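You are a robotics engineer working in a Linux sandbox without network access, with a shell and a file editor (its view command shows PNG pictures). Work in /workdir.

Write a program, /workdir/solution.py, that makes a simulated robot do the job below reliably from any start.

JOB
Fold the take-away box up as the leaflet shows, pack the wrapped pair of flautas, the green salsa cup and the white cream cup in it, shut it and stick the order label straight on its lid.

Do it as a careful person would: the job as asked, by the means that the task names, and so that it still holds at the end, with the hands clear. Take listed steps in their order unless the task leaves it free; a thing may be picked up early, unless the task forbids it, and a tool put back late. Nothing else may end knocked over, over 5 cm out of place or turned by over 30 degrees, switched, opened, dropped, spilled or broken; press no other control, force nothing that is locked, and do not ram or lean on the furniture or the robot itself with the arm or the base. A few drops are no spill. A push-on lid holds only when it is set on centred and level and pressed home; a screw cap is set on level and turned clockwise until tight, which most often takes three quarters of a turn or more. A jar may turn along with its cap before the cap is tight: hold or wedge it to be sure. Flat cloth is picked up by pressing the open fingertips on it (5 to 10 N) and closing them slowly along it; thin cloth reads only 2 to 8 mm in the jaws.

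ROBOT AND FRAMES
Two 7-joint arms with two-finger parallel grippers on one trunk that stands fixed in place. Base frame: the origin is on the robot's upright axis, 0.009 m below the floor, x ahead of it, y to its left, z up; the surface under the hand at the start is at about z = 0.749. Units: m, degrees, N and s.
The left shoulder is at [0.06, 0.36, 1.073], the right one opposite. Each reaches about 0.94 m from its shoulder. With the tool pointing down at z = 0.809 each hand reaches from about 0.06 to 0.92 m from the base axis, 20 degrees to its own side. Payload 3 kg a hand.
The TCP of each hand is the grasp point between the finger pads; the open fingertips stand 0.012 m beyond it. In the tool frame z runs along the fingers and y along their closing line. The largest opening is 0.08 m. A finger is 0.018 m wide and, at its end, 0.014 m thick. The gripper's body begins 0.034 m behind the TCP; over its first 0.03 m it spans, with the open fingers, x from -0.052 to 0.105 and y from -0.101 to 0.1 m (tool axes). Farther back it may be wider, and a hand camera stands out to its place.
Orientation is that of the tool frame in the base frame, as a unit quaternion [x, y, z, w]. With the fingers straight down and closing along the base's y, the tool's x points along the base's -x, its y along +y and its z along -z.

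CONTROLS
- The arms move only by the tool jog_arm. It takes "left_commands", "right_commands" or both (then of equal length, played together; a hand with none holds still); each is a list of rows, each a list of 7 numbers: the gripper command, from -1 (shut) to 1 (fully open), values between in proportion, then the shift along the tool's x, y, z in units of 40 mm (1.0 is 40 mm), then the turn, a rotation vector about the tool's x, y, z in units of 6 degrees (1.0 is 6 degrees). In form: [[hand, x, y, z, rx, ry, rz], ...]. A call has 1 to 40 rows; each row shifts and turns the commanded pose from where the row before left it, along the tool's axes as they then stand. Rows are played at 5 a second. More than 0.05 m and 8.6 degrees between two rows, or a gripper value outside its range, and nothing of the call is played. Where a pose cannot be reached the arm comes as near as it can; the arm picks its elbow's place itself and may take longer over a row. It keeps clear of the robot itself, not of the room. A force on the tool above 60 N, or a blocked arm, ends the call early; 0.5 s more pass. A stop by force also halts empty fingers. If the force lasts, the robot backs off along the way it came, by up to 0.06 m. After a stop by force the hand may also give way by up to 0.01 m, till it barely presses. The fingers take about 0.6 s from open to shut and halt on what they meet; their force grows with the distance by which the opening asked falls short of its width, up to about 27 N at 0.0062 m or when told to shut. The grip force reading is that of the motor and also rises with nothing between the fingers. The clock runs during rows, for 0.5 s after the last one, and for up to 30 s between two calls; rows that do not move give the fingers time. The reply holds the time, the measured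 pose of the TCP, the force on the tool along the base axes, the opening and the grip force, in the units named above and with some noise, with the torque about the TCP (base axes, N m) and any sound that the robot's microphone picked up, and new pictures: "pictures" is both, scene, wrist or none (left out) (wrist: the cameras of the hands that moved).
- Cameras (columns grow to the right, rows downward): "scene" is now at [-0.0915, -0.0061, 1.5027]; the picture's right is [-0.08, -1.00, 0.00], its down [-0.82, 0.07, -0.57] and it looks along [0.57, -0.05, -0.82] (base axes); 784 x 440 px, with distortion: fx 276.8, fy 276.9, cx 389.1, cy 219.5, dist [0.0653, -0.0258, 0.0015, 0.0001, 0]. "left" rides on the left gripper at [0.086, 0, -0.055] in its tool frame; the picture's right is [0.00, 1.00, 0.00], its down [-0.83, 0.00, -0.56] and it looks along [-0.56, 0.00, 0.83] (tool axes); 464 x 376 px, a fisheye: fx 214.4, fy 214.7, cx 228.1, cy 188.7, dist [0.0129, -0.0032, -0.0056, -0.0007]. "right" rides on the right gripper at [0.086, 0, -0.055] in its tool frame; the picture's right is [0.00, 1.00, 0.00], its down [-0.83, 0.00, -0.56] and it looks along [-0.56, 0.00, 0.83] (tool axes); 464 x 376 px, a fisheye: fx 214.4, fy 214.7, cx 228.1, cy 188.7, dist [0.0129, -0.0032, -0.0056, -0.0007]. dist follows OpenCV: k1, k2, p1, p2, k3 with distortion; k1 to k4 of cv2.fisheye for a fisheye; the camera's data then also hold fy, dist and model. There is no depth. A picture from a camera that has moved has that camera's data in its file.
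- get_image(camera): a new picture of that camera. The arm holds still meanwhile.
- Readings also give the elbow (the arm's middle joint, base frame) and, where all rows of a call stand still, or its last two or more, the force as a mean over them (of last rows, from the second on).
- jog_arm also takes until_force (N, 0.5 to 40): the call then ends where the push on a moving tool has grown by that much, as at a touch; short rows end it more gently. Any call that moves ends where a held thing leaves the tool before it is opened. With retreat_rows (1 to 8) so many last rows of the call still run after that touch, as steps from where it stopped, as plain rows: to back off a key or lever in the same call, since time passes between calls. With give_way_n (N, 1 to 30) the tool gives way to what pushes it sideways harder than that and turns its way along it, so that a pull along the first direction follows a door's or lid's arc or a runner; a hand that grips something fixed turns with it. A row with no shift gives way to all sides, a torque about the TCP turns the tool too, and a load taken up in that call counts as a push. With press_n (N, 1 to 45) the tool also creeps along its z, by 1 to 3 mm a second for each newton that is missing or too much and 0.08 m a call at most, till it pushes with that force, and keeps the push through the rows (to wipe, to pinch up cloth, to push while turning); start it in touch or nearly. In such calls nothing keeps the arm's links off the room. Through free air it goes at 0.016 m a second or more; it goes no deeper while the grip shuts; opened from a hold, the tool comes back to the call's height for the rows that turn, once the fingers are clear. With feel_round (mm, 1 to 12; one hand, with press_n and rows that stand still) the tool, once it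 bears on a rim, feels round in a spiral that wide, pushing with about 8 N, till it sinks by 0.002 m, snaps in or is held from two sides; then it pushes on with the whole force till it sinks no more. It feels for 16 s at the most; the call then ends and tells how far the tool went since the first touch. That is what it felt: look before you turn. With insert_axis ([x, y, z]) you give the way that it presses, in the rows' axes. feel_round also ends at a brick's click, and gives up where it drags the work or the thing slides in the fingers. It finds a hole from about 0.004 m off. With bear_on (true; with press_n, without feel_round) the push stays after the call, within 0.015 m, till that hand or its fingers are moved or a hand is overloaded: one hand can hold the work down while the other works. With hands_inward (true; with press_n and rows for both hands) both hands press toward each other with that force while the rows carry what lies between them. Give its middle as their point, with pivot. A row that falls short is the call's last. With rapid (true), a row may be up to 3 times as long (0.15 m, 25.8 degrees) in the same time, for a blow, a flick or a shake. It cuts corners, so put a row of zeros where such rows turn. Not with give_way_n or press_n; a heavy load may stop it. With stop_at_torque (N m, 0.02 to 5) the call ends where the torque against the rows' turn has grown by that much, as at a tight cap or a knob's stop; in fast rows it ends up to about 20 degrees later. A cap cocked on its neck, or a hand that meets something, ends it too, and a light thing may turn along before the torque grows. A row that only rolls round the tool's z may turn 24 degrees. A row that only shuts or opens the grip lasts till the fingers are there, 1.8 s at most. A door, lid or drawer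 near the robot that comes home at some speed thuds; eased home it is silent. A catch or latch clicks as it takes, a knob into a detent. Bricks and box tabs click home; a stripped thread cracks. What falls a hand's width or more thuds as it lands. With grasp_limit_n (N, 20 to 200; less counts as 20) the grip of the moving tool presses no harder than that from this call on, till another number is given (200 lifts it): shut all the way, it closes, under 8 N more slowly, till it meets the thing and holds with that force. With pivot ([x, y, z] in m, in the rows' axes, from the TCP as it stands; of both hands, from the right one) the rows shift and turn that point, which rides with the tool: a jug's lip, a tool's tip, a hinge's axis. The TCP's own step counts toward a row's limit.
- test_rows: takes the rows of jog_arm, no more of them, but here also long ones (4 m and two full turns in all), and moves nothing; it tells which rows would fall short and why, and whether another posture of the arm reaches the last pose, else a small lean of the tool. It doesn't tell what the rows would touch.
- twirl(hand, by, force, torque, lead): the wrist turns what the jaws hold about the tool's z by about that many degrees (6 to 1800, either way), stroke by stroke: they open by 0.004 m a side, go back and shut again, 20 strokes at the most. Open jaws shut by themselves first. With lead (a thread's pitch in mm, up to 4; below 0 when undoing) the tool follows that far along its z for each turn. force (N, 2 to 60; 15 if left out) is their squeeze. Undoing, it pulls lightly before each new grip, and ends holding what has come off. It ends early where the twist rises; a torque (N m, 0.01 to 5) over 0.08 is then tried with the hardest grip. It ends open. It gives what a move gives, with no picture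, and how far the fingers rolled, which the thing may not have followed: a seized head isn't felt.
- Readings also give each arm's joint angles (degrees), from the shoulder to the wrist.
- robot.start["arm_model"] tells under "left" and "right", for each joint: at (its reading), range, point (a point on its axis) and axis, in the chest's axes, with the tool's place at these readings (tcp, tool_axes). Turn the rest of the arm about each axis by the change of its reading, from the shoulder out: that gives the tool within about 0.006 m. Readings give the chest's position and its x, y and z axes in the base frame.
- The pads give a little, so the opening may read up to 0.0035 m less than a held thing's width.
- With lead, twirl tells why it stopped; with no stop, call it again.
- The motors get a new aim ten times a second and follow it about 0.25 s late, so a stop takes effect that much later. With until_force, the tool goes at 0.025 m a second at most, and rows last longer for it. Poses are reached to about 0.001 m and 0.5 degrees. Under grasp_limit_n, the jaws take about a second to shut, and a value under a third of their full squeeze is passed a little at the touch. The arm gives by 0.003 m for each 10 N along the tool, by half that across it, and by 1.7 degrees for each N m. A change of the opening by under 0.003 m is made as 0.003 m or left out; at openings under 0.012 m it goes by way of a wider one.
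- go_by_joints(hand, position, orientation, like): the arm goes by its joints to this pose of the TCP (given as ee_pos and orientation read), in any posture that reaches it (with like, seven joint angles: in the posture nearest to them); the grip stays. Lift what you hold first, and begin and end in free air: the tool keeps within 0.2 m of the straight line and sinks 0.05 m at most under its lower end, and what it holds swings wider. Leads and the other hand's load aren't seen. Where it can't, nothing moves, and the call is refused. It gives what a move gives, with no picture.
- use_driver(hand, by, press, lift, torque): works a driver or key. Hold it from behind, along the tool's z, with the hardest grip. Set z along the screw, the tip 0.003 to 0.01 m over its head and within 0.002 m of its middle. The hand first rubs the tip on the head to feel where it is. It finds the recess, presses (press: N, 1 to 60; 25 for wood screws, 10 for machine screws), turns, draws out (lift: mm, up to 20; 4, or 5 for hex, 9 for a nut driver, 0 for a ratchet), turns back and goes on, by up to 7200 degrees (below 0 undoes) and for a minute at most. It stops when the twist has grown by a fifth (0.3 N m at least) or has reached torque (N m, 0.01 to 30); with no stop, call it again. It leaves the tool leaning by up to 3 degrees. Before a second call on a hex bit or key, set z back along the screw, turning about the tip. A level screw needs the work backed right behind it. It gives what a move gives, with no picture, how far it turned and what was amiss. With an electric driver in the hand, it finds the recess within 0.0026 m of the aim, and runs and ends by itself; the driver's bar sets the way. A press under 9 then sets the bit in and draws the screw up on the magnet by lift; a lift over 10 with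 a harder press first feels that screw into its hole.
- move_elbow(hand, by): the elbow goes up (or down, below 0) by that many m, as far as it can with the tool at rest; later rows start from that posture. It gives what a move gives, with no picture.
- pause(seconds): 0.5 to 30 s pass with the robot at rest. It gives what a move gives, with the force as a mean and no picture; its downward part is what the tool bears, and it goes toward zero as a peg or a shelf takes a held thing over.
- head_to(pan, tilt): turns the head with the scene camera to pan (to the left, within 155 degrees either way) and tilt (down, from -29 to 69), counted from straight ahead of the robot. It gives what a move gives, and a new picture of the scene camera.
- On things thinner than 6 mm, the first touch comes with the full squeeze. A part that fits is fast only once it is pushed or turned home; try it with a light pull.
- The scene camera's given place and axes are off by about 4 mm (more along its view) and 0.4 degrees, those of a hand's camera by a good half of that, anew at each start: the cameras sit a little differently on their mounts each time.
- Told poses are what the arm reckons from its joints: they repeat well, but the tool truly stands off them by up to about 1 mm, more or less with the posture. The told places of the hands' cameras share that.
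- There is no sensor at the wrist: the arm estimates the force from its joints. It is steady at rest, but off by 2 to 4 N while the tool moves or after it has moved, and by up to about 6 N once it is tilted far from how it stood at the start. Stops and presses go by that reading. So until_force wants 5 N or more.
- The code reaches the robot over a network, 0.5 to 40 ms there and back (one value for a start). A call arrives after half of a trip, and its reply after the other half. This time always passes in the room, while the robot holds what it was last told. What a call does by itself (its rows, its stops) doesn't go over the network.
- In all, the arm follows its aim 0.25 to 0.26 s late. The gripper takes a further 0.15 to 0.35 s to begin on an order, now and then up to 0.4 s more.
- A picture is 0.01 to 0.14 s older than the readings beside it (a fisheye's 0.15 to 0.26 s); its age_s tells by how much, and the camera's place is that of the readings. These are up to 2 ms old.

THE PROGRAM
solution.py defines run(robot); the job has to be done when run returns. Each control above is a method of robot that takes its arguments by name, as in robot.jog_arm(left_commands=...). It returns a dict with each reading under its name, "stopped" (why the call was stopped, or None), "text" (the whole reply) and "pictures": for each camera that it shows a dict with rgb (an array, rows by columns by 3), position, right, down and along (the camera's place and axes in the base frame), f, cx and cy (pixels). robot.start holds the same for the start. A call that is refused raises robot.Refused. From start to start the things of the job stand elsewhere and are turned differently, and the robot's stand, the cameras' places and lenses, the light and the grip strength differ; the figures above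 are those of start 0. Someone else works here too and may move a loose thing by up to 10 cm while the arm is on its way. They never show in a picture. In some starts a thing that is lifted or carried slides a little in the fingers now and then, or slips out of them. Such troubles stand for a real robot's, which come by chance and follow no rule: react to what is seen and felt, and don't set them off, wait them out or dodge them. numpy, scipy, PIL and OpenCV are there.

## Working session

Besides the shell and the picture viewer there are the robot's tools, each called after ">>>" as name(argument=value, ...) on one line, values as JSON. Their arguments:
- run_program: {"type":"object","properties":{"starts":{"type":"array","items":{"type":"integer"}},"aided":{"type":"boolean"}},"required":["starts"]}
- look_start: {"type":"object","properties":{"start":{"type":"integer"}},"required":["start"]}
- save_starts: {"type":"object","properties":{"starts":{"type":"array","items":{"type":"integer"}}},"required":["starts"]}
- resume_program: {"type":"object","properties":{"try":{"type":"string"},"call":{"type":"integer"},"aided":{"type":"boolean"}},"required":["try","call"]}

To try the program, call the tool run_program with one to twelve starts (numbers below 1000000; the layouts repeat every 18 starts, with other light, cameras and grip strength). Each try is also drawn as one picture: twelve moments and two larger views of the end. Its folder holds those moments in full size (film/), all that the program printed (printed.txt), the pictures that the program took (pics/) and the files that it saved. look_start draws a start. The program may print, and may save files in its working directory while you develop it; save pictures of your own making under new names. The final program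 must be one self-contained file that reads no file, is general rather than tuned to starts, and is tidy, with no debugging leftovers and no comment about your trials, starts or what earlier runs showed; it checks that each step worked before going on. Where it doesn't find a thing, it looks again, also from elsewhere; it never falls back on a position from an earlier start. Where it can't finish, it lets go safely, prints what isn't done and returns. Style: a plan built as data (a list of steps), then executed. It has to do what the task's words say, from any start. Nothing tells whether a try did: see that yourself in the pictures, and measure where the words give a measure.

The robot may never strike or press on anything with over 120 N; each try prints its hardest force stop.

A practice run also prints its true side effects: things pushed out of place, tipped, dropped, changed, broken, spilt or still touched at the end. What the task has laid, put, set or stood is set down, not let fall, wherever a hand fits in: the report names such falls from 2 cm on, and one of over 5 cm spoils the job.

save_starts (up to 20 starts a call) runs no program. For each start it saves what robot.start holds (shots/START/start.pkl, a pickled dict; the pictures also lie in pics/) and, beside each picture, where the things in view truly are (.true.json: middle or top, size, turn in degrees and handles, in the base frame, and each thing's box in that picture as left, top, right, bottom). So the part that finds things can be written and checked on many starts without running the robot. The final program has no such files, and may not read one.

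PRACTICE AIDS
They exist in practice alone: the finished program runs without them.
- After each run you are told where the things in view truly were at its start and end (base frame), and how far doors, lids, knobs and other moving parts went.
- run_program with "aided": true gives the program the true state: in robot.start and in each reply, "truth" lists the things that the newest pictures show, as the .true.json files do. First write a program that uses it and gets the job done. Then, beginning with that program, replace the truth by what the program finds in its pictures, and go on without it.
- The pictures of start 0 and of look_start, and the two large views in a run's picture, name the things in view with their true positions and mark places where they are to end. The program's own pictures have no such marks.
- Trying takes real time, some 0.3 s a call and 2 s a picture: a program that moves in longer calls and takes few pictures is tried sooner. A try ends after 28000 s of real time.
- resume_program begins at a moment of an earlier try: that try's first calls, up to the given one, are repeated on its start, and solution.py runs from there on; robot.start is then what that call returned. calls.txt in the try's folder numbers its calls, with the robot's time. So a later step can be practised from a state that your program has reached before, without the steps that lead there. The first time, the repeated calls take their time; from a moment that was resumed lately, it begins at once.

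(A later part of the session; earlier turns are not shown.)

```bash
cd /workdir && cat src/d_sight.py src/e_find.py
```

```text
# ---------------------------------------------------------------- pictures

def ramp(value, low, high):
    return np.clip((value - low) / (high - low), 0, 1)


def rectangle(x0, x1, y0, y1, z=0.0):
    return np.array([(x0, y0, z), (x1, y0, z), (x1, y1, z), (x0, y1, z)], float)


def disc(radius, z=0.0):
    angles = np.arange(0, 360, 10)
    return np.stack([radius * cos(angles), radius * sin(angles), np.full(len(angles), z)], 1)


def hand_blocks(opening):
    """Point clouds, in tool axes from the fingertips, whose hulls enclose a hand."""
    def block(xs, ys, ups):
        return np.array([(x, y, -up) for x in xs for y in ys for up in ups], float)

    half = opening / 2
    parts = [block((-20, 19), (y, y + 26), (47, 110)) for y in range(-104, 104, 26)]
    for s in (-1, 1):
        parts.append(np.vstack([block((-11, 11), (s * (half - 2), s * (half + 15)), (-2,)),
                                block((-12, 12), (s * (half - 2), s * (half + 28)), (35, 50))]))
    return parts, [block((-55, 45), (-45, 45), (50, 280)), block((30, 112), (-18, 18), (55, 110))]


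class View:
    """A picture with its camera. The mount holds the camera's shift and turn from its told place."""

    def __init__(self, camera, picture, mount, hands):
        self.camera, self.lens, self.mount = camera, picture, mount
        self.rgb = cv2.GaussianBlur(np.asarray(picture['rgb'], np.float32), (0, 0), 0.7)
        self.position = 1000 * np.asarray(picture['position'], float)
        self.axes = np.array([picture['right'], picture['down'], picture['along']], float)
        self.paints = {}
        rows, columns = np.indices(self.rgb.shape[:2])
        inside = np.hypot(columns - picture['cx'], rows - picture['cy']) < picture['f'] * 1.06
        self.clear = np.float32(inside | (picture['model'] != 'fisheye'))
        for name, hand in hands.items():
            near, far = hand_blocks(hand.opening)
            for part in near if name == camera else near + far:
                points = hand.place + part @ hand.axes.T
                if np.all((points - self.position) @ self.axes[2] > -20):
                    cv2.fillConvexPoly(self.clear, cv2.convexHull(np.int32(self.project(points))), 0.0)

    def project(self, points, mount=None):
        mount = self.mount if mount is None else mount
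        ray = (np.asarray(points, float) - self.position) @ self.axes.T - mount[:3]
        x, y, z = np.moveaxis(ray - np.cross(np.radians(mount[3:]), ray), -1, 0)
        k = self.lens['dist']
        if self.lens['model'] == 'fisheye':
            r = np.hypot(x, y) + 1e-9
            angle = np.arctan2(r, z)
            scale = angle * np.polyval([*k[::-1], 1], np.minimum(angle, 1.3) ** 2) / r
            x, y = x * scale, y * scale
        else:
            z = np.maximum(z, np.hypot(x, y) / 20 + 1e-6)
            x, y = x / z, y / z
            r2 = np.minimum(x * x + y * y, 3.0)
            scale = np.polyval([k[4], k[1], k[0], 1], r2) + 2 * k[2] * y + 2 * k[3] * x
            x, y = x * scale + k[3] * r2, y * scale + k[2] * r2
        return np.stack([self.lens['f'] * x + self.lens['cx'], self.lens['fy'] * y + self.lens['cy']], -1)

    def paint(self, name):
        """How much each pixel is of the named colour, from 0 to 1."""
        if name not in self.paints:
            self.paints[name] = np.float32(PAINTS[name](*np.moveaxis(self.rgb + 4, -1, 0)))
        return self.paints[name]

    def plan(self, image, grid):
        """The image as seen at a grid of points, and where it is known."""
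        pixels = self.project(grid)
        return sample(image, pixels), sample(self.clear, pixels)


def sample(image, pixels):
    return cv2.remap(image, np.float32(pixels[..., 0]), np.float32(pixels[..., 1]), cv2.INTER_LINEAR)


def greyness(r, g, b):
    return np.minimum(np.minimum(r, g), b) / np.maximum(np.maximum(r, g), b)


def roughness(image):
    return cv2.blur(np.abs(image - cv2.GaussianBlur(image, (0, 0), 4)), (9, 9))


PAINTS = {
    'green': lambda r, g, b: ramp(1 - np.maximum(r, b) / g, 0.05, 0.15),
    'lime': lambda r, g, b: ramp(g / r, 0.9, 1.0) * ramp(1 - b / g, 0.12, 0.28) * ramp(r / b, 1.0, 1.15),
    'pink': lambda r, g, b: ramp(r / g, 1.2, 1.35) * ramp((r - g) / np.maximum(r - b, 1), 0.68, 0.8),
    'orange': lambda r, g, b: ramp(1 - b / r, 0.38, 0.6) * ramp(g / b, 1.15, 1.35) * ramp(r / g, 1.1, 1.25),
    'white': lambda r, g, b: ramp(greyness(r, g, b), 0.72, 0.86) * ramp(g, 60, 200),
    'pale': lambda r, g, b: ramp(g / np.maximum(r, b), 0.8, 0.95) * ramp(r, 60, 130),
    'checked': lambda r, g, b: ramp(roughness(g / r), 0.04, 0.1) * ramp(cv2.blur(r / np.maximum(g, b), (9, 9)), 1.05, 1.15),
    'grey': lambda r, g, b: ramp(greyness(r + 25, g + 25, b + 25), 0.68, 0.9),
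    'light': lambda r, g, b: np.minimum(np.minimum(r, g), b) / 255,
}


def level_grid(middle, reach, cell):
    """Points of a level plane around the middle; rows run along x, columns along y."""
    xs, ys = (cell * np.arange(-(n // cell), n // cell + 1) for n in np.broadcast_to(reach, 2))
    return np.stack([*np.meshgrid(xs, ys, indexing='ij'), np.zeros((len(xs), len(ys)))], -1) + middle


def scan(views, pattern, middle, reach, yaws=(0,), cell=2.0):
    """Slides and turns a pattern over a level plane. Gives the best frame and its score.

    The pattern lists (paint, polygons, margin, weight): the polygons are to show the paint,
    and a margin around them is not.
    """
    size = cell * np.ceil(max(np.linalg.norm(np.vstack(polygons), axis=1).max() + margin
                              for _, polygons, margin, _ in pattern) / cell)
    places, grid = level_grid(middle, reach, cell), level_grid(middle, np.add(reach, size), cell)
    eye = np.mean([view.position for view in views], 0) - middle
    maps = {}
    for paint in {part[0] for part in pattern}:
        seen, known = np.swapaxes([view.plan(view.paint(paint), grid) for view in views], 0, 1)
        maps[paint] = ((seen * known).sum(0) + 0.003) / (known.sum(0) + 0.01)
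    best = (None, -np.inf)
    for yaw in yaws:
        scores = 0
        for paint, polygons, margin, weight in pattern:
            outside = np.ones((2 * round(size / cell) + 1,) * 2, np.uint8)
            for polygon in polygons:
                rays = polygon @ rz(yaw).T - eye
                flat = eye - rays * eye[2] / np.minimum(rays[:, 2:], -eye[2] / 4)
                cv2.fillPoly(outside, [np.int32(np.round((flat[:, 1::-1] + size) / cell * 16))], 0, shift=4)
            distance = cell * cv2.distanceTransform(outside, cv2.DIST_L2, 5)
            inner, ring = distance == 0, (distance > 0) & (distance <= margin)
            template = np.float32(inner / inner.sum() - ring / max(ring.sum(), 1))
            scores = scores + weight * cv2.matchTemplate(maps[paint], template, cv2.TM_CCORR)
        if scores.max() > best[1]:
            best = Frame(*places[np.unravel_index(scores.argmax(), scores.shape)], yaw), float(scores.max())
    return best


def trace(view, polygons, paint, reach):
    """Follows the outline of some polygons in a picture and finds the edge that is near it.

    Gives for each find its blend of the polygons' corners, the edge's pixel and the normal,
    and how many places were tried.
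    """
    corners = np.vstack(polygons)
    ends = np.cumsum([len(polygon) for polygon in polygons])
    following = np.concatenate([np.roll(ring, -1) for ring in np.split(np.arange(len(corners)), ends[:-1])])
    counts = np.ceil(np.linalg.norm(corners[following] - corners, axis=1) / 7 + 1e-6).astype(int)
    first = np.repeat(np.arange(len(corners)), counts)
    starts = np.concatenate([np.arange(n) / n for n in counts])[:, None]
    own, rise = np.eye(len(corners))[first], np.eye(len(corners))[following[first]] - np.eye(len(corners))[first]
    blend = own + (starts + 0.5 / counts[first, None]) * rise
    begins, pixels = view.project((own + starts * rise) @ corners), view.project(blend @ corners)
    normals = (pixels - begins)[:, ::-1] * (1, -1)
    normals /= np.linalg.norm(normals, axis=1, keepdims=True) + 1e-9

    cover = np.zeros([3 * n for n in view.clear.shape], np.uint8)
    for ring in np.split(begins, np.cumsum(counts)[ends[:-1] - 1]):
        cv2.fillPoly(cover, [np.int32(np.round(ring * 24))], 255, shift=3)
    near = sample(cover, 3 * (pixels[:, None] + np.array([-5, -3, -0.7, 0.7, 3, 5])[:, None] * normals[:, None])) > 127
    outward, inward = near[:, :2].all(1) & ~near[:, 3:].any(1), near[:, 4:].all(1) & ~near[:, :3].any(1)
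    normals[inward] *= -1
    offsets = np.arange(-reach - 3, reach + 3.1, 0.5)
    lines = pixels[:, None] + offsets[:, None] * normals[:, None]
    known = ndimage.minimum_filter1d(sample(view.clear, lines), 13) > 0.99
    tried = (outward | inward) & known[:, len(offsets) // 2]

    colours = sample(view.rgb, lines)
    if paint:
        shares = sample(view.paint(paint), lines)
        steps = (shares[:, :-12] + shares[:, 4:-8] - shares[:, 8:-4] - shares[:, 12:]) / 2
    else:
        steps = np.sqrt(np.linalg.norm(np.log((colours[:, 3:-9] + 20) / (colours[:, 9:-3] + 20)), axis=2)) * 1.5
    steps = steps * known[:, 6:-6]
    pick = np.argmax(steps * (1 - 0.3 * np.abs(offsets[6:-6]) / reach), 1)
    each = np.arange(len(pick))
    window = colours[each[:, None], pick[:, None] + np.arange(13)]
    contrast = window[:, 0] - window[:, -1]
    mix = np.einsum('ijk,ik->ij', window - window[:, -1:], contrast) / (np.sum(contrast ** 2, 1, keepdims=True) + 1e-6)
    edges = pixels + (offsets[pick] + 0.5 * (np.clip(mix, 0, 1).sum(1) - 0.5))[:, None] * normals
    found = tried & (steps[each, pick] > 0.4)
    return blend[found], edges[found], normals[found], int(tried.sum())


class Fit:
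    """Fits a shape's outline to the edges in some pictures.

    The shape makes polygons from the values; the slack tells how far each value may be off.
    It finds the values, their spread and the share of the outline that lies on an edge.
    The mounts of the cameras named in adjust are fitted too.
    """

    def __init__(self, views, shape, guess, slack, paint=None, reaches=(14, 8, 4, 3), adjust=()):
        count = len(guess)
        prior = np.concatenate([guess, np.zeros(6 * len(adjust))])
        slack = np.concatenate([slack, np.tile([2, 2, 3, 0.2, 0.2, 0.2], len(adjust))])
        change = np.zeros(len(prior))

        def misses(change):
            values = prior + slack * change
            corners = np.vstack(shape(values[:count]))
            mounts = dict(zip(adjust, values[count:].reshape(-1, 6)))
            return np.concatenate([np.sum((view.project(blend @ corners, mounts.get(view.camera)) - edges) * normals, 1)
                                   for view, (blend, edges, normals, _) in zip(views, finds)])

        for reach in reaches:
            finds = [trace(view, shape((prior + slack * change)[:count]), paint, reach) for view in views]
            for _ in range(4):
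                miss = misses(change)
                slopes = np.stack([(misses(change + 1e-3 * unit) - miss) / 1e-3 for unit in np.eye(len(change))], 1)
                weighted = slopes.T / (1 + (miss / (0.3 * reach)) ** 2) / max(4, reach)
                firmness = weighted @ slopes + np.eye(len(change))
                change = change - np.linalg.solve(firmness, weighted @ miss + change)
        values = prior + slack * change
        self.values, self.mounts = values[:count], dict(zip(adjust, values[count:].reshape(-1, 6)))
        self.spread = (slack * np.sqrt(np.diag(np.linalg.inv(firmness))))[:count]
        self.share = np.sum(np.abs(misses(change)) < 2) / max(sum(find[3] for find in finds), 20)


# ---------------------------------------------------------------- finding the things

BOARD, FOOD_HEIGHT, FEEDER_HEIGHT = 8.0, 25.0, 75.0
FLAUTAS, SALSA, CREAM = 'flautas', 'salsa cup', 'cream cup'
LABEL = rectangle(-57, 57, -38, 38)
FEEDER = rectangle(-34, 85, -60, 60)
FLAUTA_ENDS = [rectangle(-64, -32, -24, 24), rectangle(32, 64, -24, 24)]
PATTERNS = {
    'label': [('grey', [LABEL, FEEDER, FEEDER - (0, 0, FEEDER_HEIGHT)], 30, 0.5), ('light', [LABEL], 14, 1.0)],
    'board': [('pink', [rectangle(-86, 86, -101, 101)], 20, 1.0)],
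    FLAUTAS: [('orange', FLAUTA_ENDS, 9, 0.6), ('checked', [rectangle(-25, 25, -25, 25, 8)], 14, 0.5)],
    SALSA: [('lime', [disc(27)], 9, 0.7), ('lime', [disc(17)], 0, -0.4), ('white', [disc(18)], 8, 0.3),
            ('pale', [disc(27)], 9, 0.3)],
    CREAM: [('white', [disc(27)], 9, 1.0), ('lime', [disc(27)], 0, -1.5)],
}


def box_faces(frame, angles):
    return [frame.to_base(face) for skin in (-CARD / 2, CARD / 2) for face in folded(angles, skin)]


def find_table_edge(views, height):
    """A frame on the table's near edge, with x into the table: the straight step in colour that all views share."""
    grid = level_grid((345, -50, height), (165, 330), 3.0)
    steps, weights = 0, 0.5
    for view in views:
        colours, known = view.plan(np.log(view.rgb + 30), grid)
        step, known = colours[4:] - colours[:-4], known[4:] * known[:-4]
        steps, weights = steps + known * np.minimum(np.linalg.norm(step, axis=2) + step[..., 0], 0.5), weights + known
    steps, across = np.float32(steps / weights), grid[0, :, 1] - grid[0, :, 1].mean()
    best = (None, 0.15)
    for yaw in np.arange(-15, 15.1, 0.5):
        rows = np.arange(len(steps))[:, None] - across * np.tan(np.radians(yaw)) / 3
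        along = sample(steps, np.stack([np.indices(rows.shape)[1], rows], -1))
        scores = ndimage.uniform_filter1d(np.percentile(along, 25, axis=1), 3)
        if scores.max() > best[1]:
            best = Frame(*grid[scores.argmax() + 2].mean(0), yaw), scores.max()
    return best[0]


def rim(polygon):
    """Points all along a polygon's outline."""
    return np.vstack(np.linspace(polygon, np.roll(polygon, -1, 0), 40))


class Eyes:
    """Takes pictures and keeps what they told about the things."""

    def __init__(self, robot, arms):
        self.robot, self.arms = robot, arms
        self.mounts = {camera: np.zeros(6) for camera in ('scene', 'left', 'right')}
        self.box, self.creases = None, {}
        self.label, self.board, self.food = None, None, {}

    def views_in(self, reply):
        hands = {name: self.arms.measured(side, self.arms.width(side)) for side, name in NAME.items()}
        return [View(camera, picture, self.mounts[camera], hands) for camera, picture in reply['pictures'].items()]

    def look(self, *cameras):
        self.arms.rest(0.5)
        return [view for camera in cameras for view in self.views_in(self.robot.get_image(camera=camera))]

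    def find_blank(self, views):
        frame, score = scan(views, [('green', folded({}), 25, 1)], (500, 0, 745), (300, 450), range(-180, 180, 5), 5.0)
        if score < 0.6:
            raise Trouble('the flat box is not to be seen')
        self.box = frame
        self.gauge([view for view in views if view.camera != 'scene'], 15)

    def gauge(self, views, height_slack):
        """Fits the flat blank and the mounts of the hand cameras to views from several sides."""
        fit = Fit(views, lambda values: box_faces(Frame(*values), {}), [*self.box.origin, self.box.yaw],
                  [20, 20, height_slack, 6], 'green', adjust=('left', 'right'))
        if fit.share < 0.8:
            raise Trouble('the views of the flat box do not agree')
        self.box = Frame(*fit.values)
        for camera, mount in fit.mounts.items():
            self.mounts[camera][:] = mount

    def find_box(self, views, *loose):
        """Measures the box's place and the angles of the named creases. Tells how far the place was off."""
        def shape(values):
            return box_faces(Frame(*values[:2], old.origin[2], values[2]), {**self.creases, **dict(zip(loose, values[3:]))})

        def fit_from(frame):
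            return Fit(views, shape, [*frame.origin[:2], frame.yaw, *[self.creases.get(name, 0) for name in loose]],
                       [10, 10, 4] + [12] * len(loose), 'green')

        old = self.box
        fit = fit_from(old)
        if fit.share < 0.8:
            faces = folded(self.creases)
            lift = (0, 0, np.vstack(faces)[:, 2].mean())
            frame, _ = scan(views[:1], [('green', [face - lift for face in faces], 25, 1)], old.origin + lift, 130,
                            old.yaw + np.arange(-45, 46, 5), 4.0)
            fit = max(fit, fit_from(frame), key=lambda f: f.share)
        if fit.share < 0.5:
            raise Trouble('the box does not look as it should')
        self.box = Frame(*fit.values[:2], old.origin[2], fit.values[2])
        self.creases.update(zip(loose, fit.values[3:]))
        return self.box.gap(old)

    def find_board(self, views, middle, reach):
        """The corners of the board that the food lies on."""
        def shape(values):
            x, y, yaw, length, width = values
            return [Frame(x, y, middle[2], yaw).to_base(rectangle(-length, length, -width, width, z)) for z in (0, -BOARD)]

        frame, score = scan(views, PATTERNS['board'], middle, reach, range(-90, 90, 6), 5.0)
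        if score > 0.25:
            fit = Fit(views, shape, [*frame.origin[:2], frame.yaw, 86, 101], [15, 15, 6, 10, 10], 'pink', (24, 14, 8, 4))
            return shape(fit.values)[0]

    def find_food(self, views, name, middle, reach):
        """The frame of a piece of food, with the origin under its middle, at the given middle's height."""
        lift = (0, 0, 0.6 * FOOD_HEIGHT if name == FLAUTAS else FOOD_HEIGHT)
        frame, score = scan(views, PATTERNS[name], np.add(middle, lift), reach, range(-90, 90, 6) if name == FLAUTAS else (0,))
        if score < 0.33:
            return None
        frame, _ = scan(views, PATTERNS[name], frame.origin, 8, frame.yaw + np.arange(-6, 7) if name == FLAUTAS else (0,), 1.0)
        return Frame(*(frame.origin - lift), frame.yaw)

    def find_label(self, views, middle, reach):
        """The frame of the label on its feeder, with x toward its far end."""
        frame, score = scan(views, PATTERNS['label'], middle, reach, range(-72, 73, 4), 4.0)
        return frame if score > 0.35 else None

    def fit_label(self, views, frame):
        fit = Fit(views, lambda values: [Frame(*values[:2], frame.origin[2], values[2]).to_base(LABEL)],
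                  [*frame.origin[:2], frame.yaw], [8, 8, 5], reaches=(10, 5, 3))
        return Frame(*fit.values[:2], frame.origin[2], fit.values[2]) if fit.share > 0.4 else None
```

```bash
cd /workdir && cat src/f_aims.py src/h_plan.py dev/tail2.py dev/build.py dev/sum.sh dev/st.sh
```

```text
# ---------------------------------------------------------------- places for the hands
# They lie in the box frame and are written for the right hand; the left one takes them mirrored.

ASIDE = Aim((-20, -205, 170), rx(25), 80)
ON_BACK_WALL = Aim((95, -38, CARD), ry(38), 80, (-9, 0, 0))
LID_TOP = 65.5

# How far the work reaches out to a side at the height of the board or the feeder: v against u.
FLAP_SWEEP = ((-100, -80, 75, 130), (170, 252, 252, 170))
FLAT_FLAP = ((-72, -62, 62, 72), (160, 238, 238, 160))
WALL_WORK = ((-195, -25, 115, 175), (215, 320, 320, 210))
WING_WORK = ((-70, -50, 105, 125), (210, 330, 330, 210))
OVER_BOARD = ((-120, -30, 105, 140), (220, 275, 275, 220))
PACKING = ((-150, -80, 200, 260), (110, 200, 200, 110))
SHUT_BOX = ((-80, -70, 200, 210), (100, 118, 118, 100))
LABEL_WORK = ((-130, -95, 5, 40), (210, 415, 415, 210))
WALL_GRIP = ((-110, -90, 30, 50), (110, 235, 235, 110))


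def in_corner(end, z, slack=0.0):
    """The shut fingers in the blank's corner between the side flap and its back (1) or front (-1) ear."""
    return Aim((end * (75 + slack), -151 - slack, z), rx(-12) @ rz(90), 0, (-9, 0, 0))


def in_gap(z, slack=0.0):
    """The shut fingers in the blank's gap between the back ear and the wing."""
    return Aim((133.5 + 0.4 * slack, -130.5 - 1.1 * slack, z), rz(90))


def under_front_edge(rise, lean, inward=0, radius=184.5):
    """The near finger at the edge of the flat front wall, as it rises about the back crease."""
    return Aim((HALF_DEPTH - radius * cos(rise), -75, 1.3 + radius * sin(rise)),
               ry(-lean) @ rx(-inward) @ rz(90), 80, (0, 40, -10))


def round_front_wall(tilt, slope, opening=0, v=-75, out=-10):
    """The jaws round the front wall, with the floor tilted about the back crease and the wall at that slope."""
    return Aim((HALF_DEPTH - 123 * cos(tilt) - 40 * cos(slope), v, 1.3 + 123 * sin(tilt) + 40 * sin(slope)),
               ry(slope - 90) @ rx(out) @ rz(90), opening, (0, 0, -6))


def round_side_wall(opening, u=-40, z=32, pitch=-6):
    return Aim((u, -95, z), ry(pitch), opening)


def at_ear(u, v, z, lean, opening=0, turn=0, across=0):
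    """The lower edge of the fingertips, reaching in from the side."""
    return Aim((u, v, z), rz(turn) @ rx(lean) @ rz(-90), opening, (9, across, 0))


def at_side_wall(u, v, z, lean, opening=46, turn=0, roll=0):
    """The near finger's tip on the outside of the side wall."""
    return Aim((u, v, z), rz(turn) @ ry(-roll) @ rx(lean) @ rz(-90), opening, (9, -opening / 2, 0))


def astride_side(v, z, lean, opening=46, u=-9):
    """The outer finger's pad, with the jaws across the side wall."""
    return Aim((u, v, z), rx(lean), opening, (0, -opening / 2, 0))


def round_side_flap(rise, bend, opening=8, depth=35):
    """The jaws loosely round the inner wall, with the outer wall risen and the flap bent by these angles."""
    slope = rise + bend
    return astride_side(-HALF_WIDTH - WALL * cos(rise) - depth * cos(slope) - 1.3 * sin(slope),
                        1.3 + WALL * sin(rise) + depth * sin(slope) - 1.3 * cos(slope), 96 - slope, opening, -5)


def at_wing(u, v, z=106):
    return Aim((u, v, z), rx(68) @ rz(90))


def lid_point(lid, short=0.0, tuck=0.0, along=0.0, off=1.3):
    """A point so far off the card: on the lid, short of its front crease, or along the tuck flap."""
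    def way(angle):
        return np.array([-sin(angle), 0, cos(angle)])

    return (62, 0, 64.3) + (119.5 - short) * way(lid) + along * way(lid + tuck) + off * way(lid + tuck - 90)


def round_tuck(lid, tuck, opening=0):
    return Aim(lid_point(lid, 0, tuck, 38, 0), ry(-lid - tuck) @ rx(12) @ rz(90), opening)


def behind_lid(lid):
    return Aim(lid_point(lid) + (0, -20, -14), ry(5), 60, (9, 0, 0))


def on_lid(lid, short, lean, opening):
    """The far finger on the outside of the lid."""
    return Aim(lid_point(lid, short) + (0, -10, 0), ry(lean) @ rz(90), opening, (0, -opening / 2, 0))


def on_tuck(lid, tuck, along, opening, heel=0.0):
    """The near finger on the outside of the tuck flap."""
    return Aim(lid_point(lid, 0, tuck, along) + (0, -10, 0), ry(10) @ rz(90), opening, (0, opening / 2 + heel, 0))


def astride_lid_crease(lid, tuck, short, along=45):
    """One finger on the lid and one on the tuck flap, so that they set both angles."""
    span = lid_point(lid, 0, tuck, along) - lid_point(lid, short)
    return on_lid(lid, short, np.degrees(np.arctan2(span[2], -span[0])), np.linalg.norm(span))


def upright(u, v, z, opening, yaw=0):
    return Aim((u, v, z), rz(yaw), opening)


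def looking_at(side, place, z):
    """In the base frame: the open hand over a place, or beyond it where that is too near the shoulder."""
    x, y = place[:2] - SHOULDER[side]
    return upright(*SHOULDER[side] + (max(x + 10, np.sqrt(max(350 ** 2 - y ** 2, 0))), y), z, 80)


def round_label(place, dip=0, roll=0, opening=0):
    """The jaws above and below the label's near right corner, coming from the right."""
    return Aim(place, ry(roll) @ rx(90 - dip), opening)


BESIDE_LID = Aim((70, -150, 215), rx(20) @ rz(90), 80)
# For the side being folded: the other hand's grip, and the edge and angle by which it tilts the box.
HOLDS = {RIGHT: (round_front_wall(0, 90, v=-80, out=27).but((0, 0, 1)), 230, 12),
         LEFT: (round_side_wall(0, -32, 27, 0), 99.6, 15)}


# ---------------------------------------------------------------- the plan

PLAN = [
    ('survey the table', Job.survey),
    ('slide the flat box to the table edge', Job.slide_to_edge),
    ('take the front wall', Job.take_front_wall),
    ('bend the back and front walls up', Job.bend_back_wall),
    ('hold the front wall', Job.hold_front_wall),
    ('fold the right ears', Job.fold_ears, RIGHT),
    ('raise the right side', Job.raise_side, RIGHT),
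    ('square the right side', Job.square_first_side),
    ('lock the right side', Job.lock_side, RIGHT, -93.5),
    ('change hands', Job.change_hands),
    ('fold the left ears', Job.fold_ears, LEFT),
    ('raise the left side', Job.raise_side, LEFT),
    ('stand the left side', Job.stand_second_side),
    ('lock the left side', Job.lock_side, LEFT, -100),
    ('let go', Job.unclamp, LEFT),
    ('hold the left wall', Job.clamp, LEFT),
    ('make room', Job.carry, LEFT, SHUT_BOX, WING_WORK),
    ('fold the right wing', Job.fold_wing, RIGHT),
    ('let go', Job.unclamp, LEFT),
    ('hold the right wall', Job.clamp, RIGHT),
    ('make room', Job.carry, RIGHT, OVER_BOARD, WALL_GRIP),
    ('fold the left wing', Job.fold_wing, LEFT),
    ('make room', Job.carry, RIGHT, PACKING, WALL_GRIP),
    ('fold the tuck flap', Job.fold_tuck),
    ('let go', Job.unclamp, RIGHT),
    ('pack the flautas', Job.pack_flautas),
    ('pack the salsa cup', Job.pack_cup, SALSA, 30),
    ('pack the cream cup', Job.pack_cup, CREAM, -30),
    ('hold the right wall', Job.clamp, RIGHT),
    ('make room', Job.carry, RIGHT, SHUT_BOX, LABEL_WORK),
    ('raise the lid', Job.raise_lid),
    ('shut the lid', Job.shut_lid),
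    ('take the label', Job.take_label),
    ('lay the label', Job.lay_label),
    ('press the label', Job.press_label),
]


# ---- dev only
import pickle, base64, copy, traceback
np.set_printoptions(precision=1, suppress=True, linewidth=200)
LOG = open('log.txt', 'w')
def log(*a): print(*a, file=LOG, flush=True)
def short(n): return ''.join(w[0] for w in n.split()[2:]).upper()
TRUE_NAME = {FLAUTAS: 'wrapped pair of flautas', SALSA: 'green salsa cup', CREAM: 'white cream cup'}
CREASE = {'front': 'FW', 'back': 'BW', 'lid': 'L', 'tuck': 'TF', **{f'{s} {p}': s[0].upper() + c for s in ('left', 'right') for p, c in
          (('front ear', 'FE'), ('back ear', 'BE'), ('wing', 'LW'), ('outer', 'OW'), ('top', 'WT'), ('inner', 'IW'))}}
class Spy:
    def __init__(s, r): s.r = r; s.n = 0; s.T = {}; s.all = {t['name']: t for t in r.start.get('truth', [])}; s.start = r.start; s.Refused = r.Refused; s.fake = type(r).__name__ == 'Fake'
    def __getattr__(s, k):
        def f(**kw):
            s.n += 1; o = getattr(s.r, k)(**kw)
            if k == 'get_image': s.T.update({t['name']: t for t in o.get('truth', [])}); s.all.update(s.T)
            return o
        return f
def fmt(a): return '[' + ' '.join('%.0f' % x for x in a) + ']'
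def true_box(T, near):
    b = T.get('take-away box'); ang = {short(t['name']): t['now'] for t in T.values() if 'now' in t}
    F = None
    if b and b['tilt'] < 5: F = Frame(*1000 * np.array(b['centre'][:2]), near.origin[2], near.yaw + wrap(b['yaw'] + 90 - near.yaw, 180))
    for n, off in (('front wall', (-61.5, 0)), ('back wall', (61.5, 0)), ('right outer wall', (0, -98.3)), ('left outer wall', (0, 98.3))):
        t = T.get('take-away box ' + n)
        if t and not F and not b:
            yaw = near.yaw + wrap(np.degrees(np.arctan2(t['axis'][1], t['axis'][0])) - near.yaw, 90)
            F = Frame(*(1000 * np.array(t['pivot'][:2]) - rz(yaw)[:2, :2] @ off), near.origin[2], yaw)
    l = T.get('take-away box lid')
    if F and l and 'BW' not in ang:
        d = F.from_base(1000 * np.array(l['pivot'])); ang['BW'] = np.degrees(np.arctan2(d[2] - 1.3, d[0] - 61.5))
    for n in ('left', 'right'):
        e = T.get('take-away box %s back ear' % n)
        if F and e and 'BW' not in ang:
            d = F.from_base(1000 * np.array(e['centre'])); ang['BW'] = np.degrees(np.arctan2(d[2] - 1.3, d[0] - 61.5) - np.arctan2(27.5 * sin(e['now']), 30.7))
    return F, ang
def state_line(T, F):
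    if F is None: return ''
    G, ang = true_box(T, F); b = T.get('take-away box'); o = []
    if b: o.append('box%s y%.0f t%s' % (fmt(F.from_base(1000 * np.array(b['centre']))), wrap(b['yaw'] + 90 - F.yaw, 180), b['tilt']))
    elif G: o.append('box~%s y%.0f' % (fmt(F.from_base(G.origin)[:2]), G.yaw - F.yaw))
    o += sorted('%s=%.0f' % kv for kv in ang.items() if abs(kv[1]) > 1.5 and (abs(kv[1] - 90) > 1.5 or kv[0] in ('BW', 'L')))
    for k, n in (*TRUE_NAME.items(), ('label', 'order label')):
        t = T.get(n)
        if t and (np.abs(F.from_base(1000 * np.array(t['centre']))[1]) < 120 or t['tilt'] > 3): o.append('%s%s y%.0f t%s' % (k[:5], fmt(F.from_base(1000 * np.array(t['centre']))), wrap(t['yaw'] + 90 - F.yaw, 180), t['tilt']))
    return ' '.join(o)
def run(robot):
    spy = Spy(robot); job = Job(spy); A, E = job.arms, job.eyes; cur = [0, '']; looks = []
    if spy.fake: globals()['need'] = lambda *a: None
    move0, look0, box0, food0, label0, fitl0, gauge0 = A.move, E.look, E.find_box, E.find_food, E.find_label, E.fit_label, E.gauge
    def move(paths, frame=BASE, **kw):
        try: return move0(paths, frame, **kw)
        finally:
            known = ('stops so far', 't:', 'left_', 'right_', 'chest', 'head', 'left joints', 'right joints')
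            ex = ' | '.join(l[:200] for l in A.reading['text'].split('\n') if l and not l.startswith(known))
            ex = re.sub(r'the force on the tool changed by as much.*', 'TOUCH', ex); o = []
            for h, p in paths.items():
                a = frame.aim(p[-1]); m = A.measured(h); d = frame.from_base(m.at(a.point)) - p[-1].place; f = A.force(h) @ rz(frame.yaw)
                o.append('%s%s%s w%.1f%s%s' % (NAME[h][0].upper(), fmt(p[-1].place), ' d' + fmt(d) if np.abs(d).max() > 1.6 else '', A.width(h), ' g%.0f' % A.reading[NAME[h] + '_grasp_force'] if A.reading[NAME[h] + '_grasp_force'] > 2 and A.width(h) > 4 else '', ' F' + fmt(f) if np.abs(f).max() > 5 else ''))
                print(h, list(m.place), Rotation.from_matrix(m.axes).as_quat().tolist(), list(A.reading[NAME[h] + '_joint angles']), file=open('joints.txt', 'a'))
            st = ''
            if cur[0] in VERBOSE and not spy.fake:
                spy.T = {}; spy.get_image(camera=NAME[h]); st = ':: ' + state_line(spy.T, E.box)
            log(' t%.0f' % A.reading['t'], ' '.join(o), ex, st)
    def look(*c):
        spy.T = {}
        if spy.fake: return []
        V = look0(*c); log('   look', len(looks), *c, state_line(spy.T, E.box))
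        looks.append(1); hands = {n: vars(A.measured(h, A.width(h))) for h, n in NAME.items()}
        pickle.dump(dict(step=cur[:], pics={v.camera: v.lens for v in V}, hands=hands, T=spy.T, mounts=E.mounts, box=E.box and vars(E.box), creases=E.creases), open('look%03d.pkl' % (len(looks) - 1), 'wb'))
        return V
    def find_box(V, *loose, **kw):
        if spy.fake: E.creases.update({n: E.creases.get(n, 0) for n in loose}); return 0
        old = E.box; oldc = dict(E.creases); G, ang = true_box(spy.T, old)
        try: r = box0(V, *loose, **kw)
        except Trouble as e:
            log('   SIGHT FAILED', e); r = 0
            if 'box' not in TRUST: raise
        log('   box', fmt([*E.box.origin[:2], E.box.yaw]), 'moved %.0f' % r, 'err %s' % np.r_[G.from_base(E.box.origin)[:2], E.box.yaw - G.yaw] if G else '', ' '.join('%s %.0f/%.0f' % (CREASE[n], E.creases.get(n, 0), ang.get(CREASE[n], np.nan)) for n in loose))
        if 'box' in TRUST:
            E.creases.update({n: ang.get(CREASE[n], oldc.get(n, 0)) for n in loose})
            if not G: E.box = old; r = 0
            elif G.gap(E.box) > 2: E.box = G; r = G.gap(old)
        return r
    def thing(n, z, dy=0):
        t = spy.all.get(n); return t and Frame(*1000 * np.array(t['centre'][:2]), z, t['yaw'] + dy)
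    def find_food(V, name, middle, reach):
        G = thing(TRUE_NAME[name], middle[2])
        if G and name != FLAUTAS: G.yaw = 0
        if spy.fake: return G if np.linalg.norm(G.origin - middle) < 200 else Frame(*middle, 90)
        F = food0(V, name, middle, reach)
        log('   ' + name, F and fmt([*F.origin[:2], F.yaw]), 'err %s' % np.r_[(F.origin - G.origin)[:2], wrap(F.yaw - G.yaw, 180)] if F and G else '')
        return G if 'food' in TRUST and G else F
    def label_by(f, z):
        def g(V, *a):
            G = thing('order label', z(*a), 90)
            if spy.fake: return G if 'press' not in cur[1] else a[0]
            F = f(V, *a); log('   label', F and fmt([*F.origin[:2], F.yaw]), 'err %s' % np.r_[(F.origin - G.origin)[:2], wrap(F.yaw - G.yaw, 180)] if F and G else '')
            return G if 'label' in TRUST and G else F
        return g
    def gauge(V, k):
        if not V: return
        gauge0(V, k); b = spy.all.get('take-away box')
        log('   gauge', np.r_[E.box.origin, E.box.yaw], 'err %s' % np.r_[E.box.origin - 1000 * np.array([*b['centre'][:2], b['foot_top_z'][0]]), wrap(E.box.yaw - b['yaw'] - 90, 180)] if b else '', E.mounts['left'], E.mounts['right'])
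    board0 = E.find_board
    def find_board(V, middle, reach):
        t = spy.all.get('pink prep board'); G = t and thing('pink prep board', middle[2]).to_base(rectangle(*np.outer(t['size'][:2], (-500, 500)).ravel()))
        if spy.fake: return G
        F = board0(V, middle, reach); log('   board', F is not None and fmt(F.mean(0)), 'err %s' % np.linalg.norm(F[:, None] - G, axis=2).min(1) if t and F is not None else '')
        return G if t and 'food' in TRUST else F
    E.find_board = find_board
    A.move, E.look, E.find_box, E.find_food, E.gauge = move, look, find_box, find_food, gauge
    E.find_label, E.fit_label = label_by(label0, lambda m, r: m[2]), label_by(fitl0, lambda f, *a: f.origin[2])
    enc = lambda o: ('F', vars(o)) if isinstance(o, Frame) else ('A', vars(o)) if isinstance(o, Aim) else {k: enc(v) for k, v in o.items()} if isinstance(o, dict) else o
    def dec(o):
        if isinstance(o, tuple) and isinstance(o[0], str): x = object.__new__({'F': Frame, 'A': Aim}[o[0]]); vars(x).update(o[1]); return x
        return {k: dec(v) for k, v in o.items()} if isinstance(o, dict) else o
    parts = lambda: [{k: enc(v) for k, v in vars(o).items() if not callable(v) and k not in ('robot', 'arms', 'eyes', 'reading', 'gauge_views')} for o in (job, A, E)]
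    if STATE:
        spy.n, S = pickle.loads(base64.b64decode(STATE))
        for o, s in zip((job, A, E), S): vars(o).update(dec(s))
    for i, (what, action, *args) in list(enumerate(PLAN))[FIRST:LAST + 1]:
        cur[:] = i, what; log('== %d %s @%d' % (i, what, spy.n)); pickle.dump((spy.n, parts()), open('state%02d.pkl' % i, 'wb'))
        try:
            action(job, *args)
            if i == 0: log('   edge', job.edge.origin, job.edge.yaw)
        except Exception as e:
            log('TROUBLE', e if isinstance(e, Trouble) else traceback.format_exc()); look('left', 'right'); return
    log('END', state_line(spy.all, E.box))
"""usage: build.py [last=N] [from=RUN:STEP] [verbose=a-b,c] [trust=box,food,label]"""
import sys,glob,base64,pickle
o=dict(a.split('=') for a in sys.argv[1:]); first=0; st=''
if 'from' in o:
    r,first=o['from'].split(':'); first=int(first); d=glob.glob('/workdir/runs/'+r+'*')[0]; b=open(d+'/state%02d.pkl'%first,'rb').read(); st=base64.b64encode(b).decode(); print('resume',d.split('/')[-1],'call',pickle.loads(b)[0])
vb=[i for p in o.get('verbose','').split(',') if p for i in range(int(p.split('-')[0]),int(p.split('-')[-1])+1)]
src=''.join(open(f).read() for f in sorted(glob.glob('/workdir/src/*.py')))+open('/workdir/dev/tail2.py').read()
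src+='\nFIRST, LAST, VERBOSE, TRUST, STATE = %r\n'%((first,int(o.get('last',99)),vb,o.get('trust','box,food,label').split(','),st),)
open('/workdir/solution.py','w').write(src)
# short summary of the last N runs: steps reached, troubles, odd replies
for d in $(ls -d /workdir/runs/* | tail -${1:-1}); do echo "#### $(basename $d)"; awk '/^==/{s=$2; w=$0} /edge|gauge|board|TROUBLE|FAILED|stopped|short|thud|Error|END|reach|clear/{if($1!="==" && $0 !~ /TOUCH|left the tool/) print s": "substr($0,1,230)} END{print w; print $0}' $d/log.txt; done
# usage: st.sh RUNDIR FROM TO
awk -v a=$2 -v b=${3:-$2} '/^==/{s=$2} s>=a&&s<=b' /workdir/runs/$1*/log.txt | tr -s ' ' | cut -c1-260
```

```bash
cd /workdir && sed -n 1,240p src/g_job.py
```

```text
# ---------------------------------------------------------------- the work

def both(*aims):
    return {side: list(aims) for side in NAME}


def need(condition, trouble):
    if not condition:
        raise Trouble(trouble)


class Job:
    """The steps of the job. Each raises Trouble where it did not work."""

    def __init__(self, robot):
        self.robot = robot
        self.arms = Arms(robot)
        self.eyes = Eyes(robot, self.arms)
        self.gauge_views, self.edge, self.work_x = [], None, None

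    def move(self, paths, frame=None, **options):
        return self.arms.move({side: [aim.on(side) for aim in aims] for side, aims in paths.items()},
                              frame or self.eyes.box, **options)

    def hand(self, side, frame=None):
        return lambda *aims, **options: self.move({side: aims}, frame, **options)

    def here(self, side):
        """The hand's aim in the box frame, written for the right hand."""
        aim, box = self.arms.aim[side], self.eyes.box
        return Aim(box.from_base(aim.at((0, 0, 0))), rz(-box.yaw) @ aim.attitude, aim.opening).on(side)

    def see_box(self, sides, *loose):
        return self.eyes.find_box(self.eyes.look(*[NAME[side] for side in sides]), *loose)

    def holds(self, side, least, most, what):
        need(least < self.arms.width(side) < most, f'the {NAME[side]} hand does not hold {what}')

    def pinch(self, side, aim, what):
        """Grips a single card. The jaws first set it straight, since a plain shut halts on slanted card."""
        self.hand(side)(aim.but(opening=4), wait=4)
        self.hand(side)(aim.but(opening=0), wait=2)
        self.holds(side, 1.5, 5, what)

    def roomy_place(self, x, left_reach, right_reach, y=-20.0):
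        """The box's frame at that x, as near y as the board and the label feeder allow."""
        board, feeder = rim(self.eyes.board), rim(self.eyes.label.to_base(FEEDER))
        most = np.min(board[:, 1] - np.interp(board[:, 0] - x, *left_reach))
        least = np.max(feeder[:, 1] + np.interp(feeder[:, 0] - x, *right_reach))
        spare = np.clip((most - least) / 2, 0, 15)
        return Frame(x, min(max(y, least + spare), most - spare), self.eyes.box.origin[2], 0)

    def carry(self, side, left_reach, right_reach):
        """The hand that holds the box slides it to where the next work has room."""
        grip = self.here(side)
        self.eyes.box = self.roomy_place(self.work_x, left_reach, right_reach)
        self.hand(side)(grip, speed=60)

    # ---- the flat blank

    def survey(self):
        eyes = self.eyes
        views = eyes.views_in(self.robot.start)
        scene = [view for view in views if view.camera == 'scene']
        eyes.find_blank(views)
        middle = Frame(*eyes.box.to_base((60, 0, 0)), 0)
        eyes.board = eyes.find_board(scene, middle.to_base((0, 380, BOARD)), 300)
        eyes.label = eyes.find_label(scene, middle.to_base((0, -380, FEEDER_HEIGHT)), 260)
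        over = {LEFT: middle.to_base((-60, 380, BOARD)) if eyes.board is None else eyes.board.mean(0),
                RIGHT: eyes.label.origin if eyes.label else middle.to_base((-60, -380, FEEDER_HEIGHT))}
        self.arms.move({side: [looking_at(side, over[side], middle.origin[2] + 220)] for side in NAME})
        close = eyes.look('left', 'right')
        self.gauge_views = [view for view in views if view.camera != 'scene'] + close
        for aim in (upright(-40, -190, 260, 80, 90), upright(20, -150, 170, 80, 170)):
            self.move(both(aim), middle)
            self.gauge_views += eyes.look('left', 'right')
        eyes.gauge(self.gauge_views, 15)

        table = eyes.box.origin[2]
        self.edge = find_table_edge(scene + self.gauge_views[4:], table)
        eyes.board = eyes.find_board(close[:1], np.append(over[LEFT][:2], table + BOARD), 160)
        eyes.label = eyes.find_label(close[1:], np.append(over[RIGHT][:2], table + FEEDER_HEIGHT), 160)
        need(self.edge and eyes.label and eyes.board is not None, 'the table edge, the board or the label is not to be seen')
        eyes.label = eyes.fit_label(close[1:], eyes.label) or eyes.label
        eyes.food = dict.fromkeys((FLAUTAS, SALSA, CREAM), Frame(*eyes.board.mean(0), 0))

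    def slide_to_edge(self):
        """The hands, set into notches of the blank, slide it till its front wall overhangs the table."""
        def corners(*poses):
            return {side: [(in_corner(-side, *pose) if turned_right else in_gap(*pose)).but((0, 0, lift[side]))
                           for pose in poses] for side in NAME}

        eyes, lift = self.eyes, dict.fromkeys(NAME, 0.0)
        turned_right = eyes.box.yaw < -12
        self.move(corners((130, 10)))
        self.see_box(NAME)
        for _ in range(4):
            self.move(corners((25, 10)))
            if self.see_box(NAME) < 5:
                break
            self.gauge_views = []
        self.move(corners((7, 10)), speed=60)
        need(self.move(corners((-10, 10)), speed=10, until_force=6), 'the table was not felt')
        self.move({side: [self.here(side).but((0, 0, -1.5))] for side in NAME}, wait=1)
        touch = {side: self.arms.measured(side).at((-9, 0, 0))[2] for side in NAME}
        eyes.box.origin[2] = table = np.mean(list(touch.values()))
        if self.gauge_views:
            eyes.gauge(self.gauge_views, 0.2)
        self.gauge_views, eyes.box.origin[2] = [], table
        lift = {side: touch[side] - table for side in NAME}
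        self.move(corners((0, 10), (-0.7, 0)), speed=30)

        goal = eyes.box
        for _ in range(3):
            goal = self.roomy_place(goal.origin[0] + 102 - self.edge.from_base(goal.origin)[0], FLAP_SWEEP, FLAP_SWEEP)
        goal.yaw, self.work_x = self.edge.yaw, np.clip(450, goal.origin[0] + 5, goal.origin[0] + 95)
        way = np.linspace([*eyes.box.origin, eyes.box.yaw], [*goal.origin, goal.yaw], 11)[1:]
        self.arms.move({side: [Frame(*pose).aim(aims[0].on(side)) for pose in way]
                        for side, aims in corners((-0.7, 0)).items()}, speed=70)
        eyes.box = goal
        self.move(corners((0, 6), (130, 6)), speed=100)
        need(self.see_box(NAME) < 10, 'the flat box did not follow to the table edge')

    def take_front_wall(self):
        left, right = self.hand(LEFT), self.hand(RIGHT)
        clear = under_front_edge(0, 10, radius=192)
        self.move({RIGHT: [ON_BACK_WALL.but((0, -60, 100)), ON_BACK_WALL.but((0, 0, 10))],
                   LEFT: [upright(-60, -130, 110, 80, 90), clear.but((0, 0, 30))]})
        right(ON_BACK_WALL.but((0, 0, -7)), speed=30)
        left(clear, under_front_edge(0, 10), speed=40)
        left(*[under_front_edge(*pose) for pose in ((2, 16), (5, 25), (10, 35), (20, 38, 4), (30, 38, 7.5), (42, 36, 10))],
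             speed=100)
        left(round_front_wall(54, 54, 80), speed=80)
        self.pinch(LEFT, round_front_wall(54, 54), 'the front wall')
        right(ON_BACK_WALL.but((0, 0, 10)), ON_BACK_WALL.but((60, -200, 160)))

    def bend_back_wall(self):
        def held(tilt, slope, up=0, share=1.0):
            return round_front_wall(tilt, slope).but((-share * nearer, 0, up))

        left = self.hand(LEFT)
        ahead, across = self.eyes.box.to_base((275, 37, 0))[:2] - SHOULDER[LEFT]
        nearer = np.clip(ahead - np.sqrt(max(730 ** 2 - across ** 2, 0)), 0, 125)  # keeps the wrist within reach
        left(held(62, 68, 14, 0), held(75, 82, 14), speed=130)
        left(held(88, 96, 3), speed=80)
        left(held(100, 109), held(112, 116), held(124, 118), held(136, 120), speed=100, wait=20)
        left(held(115, 110, 3), held(95, 95, 3), held(75, 75, 3), speed=130)
        left(*[held(*pose) for pose in ((62, 66, 10, 0.5), (55, 60, 8, 0), (40, 58, 0, 0), (30, 65, 1, 0),
                                        (20, 72, 2, 0), (10, 80, 3, 0), (0, 90, 4, 0))], speed=100)
        self.eyes.box = self.roomy_place(self.work_x, FLAT_FLAP, WALL_WORK)
        self.move({LEFT: [held(0, 90, 4, 0)], RIGHT: [ASIDE]}, speed=120)
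        self.holds(LEFT, 1.5, 5, 'the front wall')
        self.eyes.creases.update(front=90, back=60)
        self.see_box([RIGHT], 'back')
        need(self.eyes.creases['back'] > 45, 'the back wall does not stay up')

    def hold_front_wall(self):
        left, grip = self.hand(LEFT), HOLDS[RIGHT][0]
        left(self.here(LEFT).but(opening=8), wait=2)
        left(grip.but(opening=8))
        self.pinch(LEFT, grip, 'the front wall')
        self.see_box([RIGHT], 'back')

    # ---- the sides

    def fold_ears(self, side):
        hand = self.hand(side)
        hand(at_ear(-88, -145, 140, 35), at_ear(-88, -135, 90, 35))
        hand(at_ear(-88, -135, 38, 35), speed=80)
        hand(at_ear(-55, -127, 38, 40), at_ear(-32, -106, 38, 40), at_ear(-28, -80, 38, 45, 0, -10), speed=100)
        hand(at_ear(-28, -135, 38, 45), at_ear(-10, -170, 45, 30, 80), at_ear(108, -165, 45, 35, 80, 0, 40), speed=150)
        hand(at_ear(108, -136, 36, 35, 80, 0, 40), speed=100)
        hand(at_ear(55, -128, 38, 40, 80, 5, 40), at_ear(36, -108, 38, 48, 80, 10, 40), speed=100)
        hand(at_ear(25, -106, 38, 52, 50, 0, 25), wait=2)
        hand(at_ear(25, -68, 33, 57, 50, 0, 25), speed=60, wait=12)
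        hand(at_ear(25, -135, 38, 45, 50, 0, 25), speed=60)
        hand(at_ear(-10, -180, 70, 40, 80), ASIDE)
        ears = [f'{NAME[side]} front ear', f'{NAME[side]} back ear']
        self.eyes.creases.update(dict.fromkeys(ears, 75))
        self.see_box([side], 'back', *ears)

    def raise_side(self, side):
        """The other hand tilts the box, so that this one gets round the flat side flap and bends it up."""
        def tilted(aim):
            return aim.turned(rx(-tilt), (0, edge, 0))

        hand, (_, edge, tilt) = self.hand(side), HOLDS[side]
        grip = self.here(-side)
        self.hand(-side)(tilted(grip.on(LEFT)).on(LEFT), speed=60)
        hand(tilted(astride_side(-245, 40, 37)), tilted(astride_side(-245, -16, 37)), speed=160)
        hand(*map(tilted, (astride_side(-217, -14, 40), astride_side(-214, 0, 42),
                           round_side_flap(12, 25, 46, 50), round_side_flap(14, 30, 46))), speed=70)
        hand(tilted(round_side_flap(14, 30)), wait=2)
        self.move({side: [round_side_flap(40, 20)], -side: [grip]}, speed=60)
        hand(round_side_flap(58, 12), round_side_flap(75, 8), round_side_flap(90, 3), speed=80, wait=6)
        hand(astride_side(-100, 100, 25), speed=35)
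        hand(astride_side(-72, 96, 45), astride_side(-60, 82, 55), speed=80, wait=6)

    def square_first_side(self):
        """The far finger pulls the back wall upright; the side wall, pressed against its edge, keeps it so."""
        hand = self.hand(RIGHT)
        hand(astride_side(-150, 110, 55), astride_side(-175, 130, 45), at_side_wall(0, -180, 130, 38, 80), speed=150)
        hand(at_side_wall(20, -178, 66, 39, 80), at_side_wall(20, -160, 42, 48, 80), speed=80)
        hand(at_side_wall(20, -130, 44, 59, 80, 6), at_side_wall(20, -103, 49, 66, 80, 11),
             at_side_wall(-18, -102, 50, 66, 80, 10), speed=60)
        hand(at_side_wall(-19, -91, 50, 66, 80, 4), at_side_wall(-18, -93, 50, 60, 80, -9), speed=20)
        hand(at_side_wall(-18, -93, 50, 50, 46, -9), speed=30, ease=True, wait=1)
        hand(at_side_wall(-18, -93, 50, 45, 46, -10, 40), astride_side(-93, 50, 45), astride_side(-93, 50, 28),
             astride_side(-93, 49, 12), astride_side(-93, 46, 2), speed=40)

    def stand_second_side(self):
        hand, other, grip = self.hand(LEFT), self.hand(RIGHT), self.here(RIGHT)
        hand(astride_side(-62, 84, 55, 20), speed=40, ease=True, wait=1)
        hand(astride_side(-88, 88, 52, 20), astride_side(-108, 72, 48, 20), speed=40)
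        hand(astride_side(-103, 50, 45), speed=30, ease=True, wait=1)
        hand(astride_side(-100, 37, 38), speed=30)
        other(grip.but(opening=36), wait=3)
        other(Aim((-20, -100, 75), rx(15), 36), ASIDE, speed=100)
        hand(astride_side(-100, 38, 20), speed=30)

    def lock_side(self, side, v):
        """Folds the inner wall down against the outer one and presses its tabs into the floor."""
        hand, clicks = self.hand(side), self.arms.clicks
        hand(astride_side(v, 36, 3, 42), astride_side(v, 27, 0, 29), astride_side(-100, 25, 0, 29), speed=25, ease=True, wait=1)
        for _ in range(3):
            hand(astride_side(-100, 25, 0, 16), speed=15, wait=2)
            hand(astride_side(-100, 25, 0, 9.5), speed=15, wait=4)
            if self.arms.width(side) > 11.5:
                hand(astride_side(-100, 26, 10, 9.5), astride_side(-100, 28, 0, 9.5), speed=15, wait=2)
            if self.arms.width(side) < 11.5:
                hand(astride_side(-100, 11.5, 0, 9.5), speed=15, wait=3)
            hand(astride_side(-104, 25, 0, 24), speed=30, wait=2)
            if self.arms.clicks >= clicks + 2:
                break
        need(self.arms.clicks >= clicks + 2, f'the {NAME[side]} tabs did not click in')
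        self.eyes.creases.update({f'{NAME[side]} {part}': 90 for part in ('front ear', 'back ear', 'outer', 'top', 'inner')},
                                 back=89)
```

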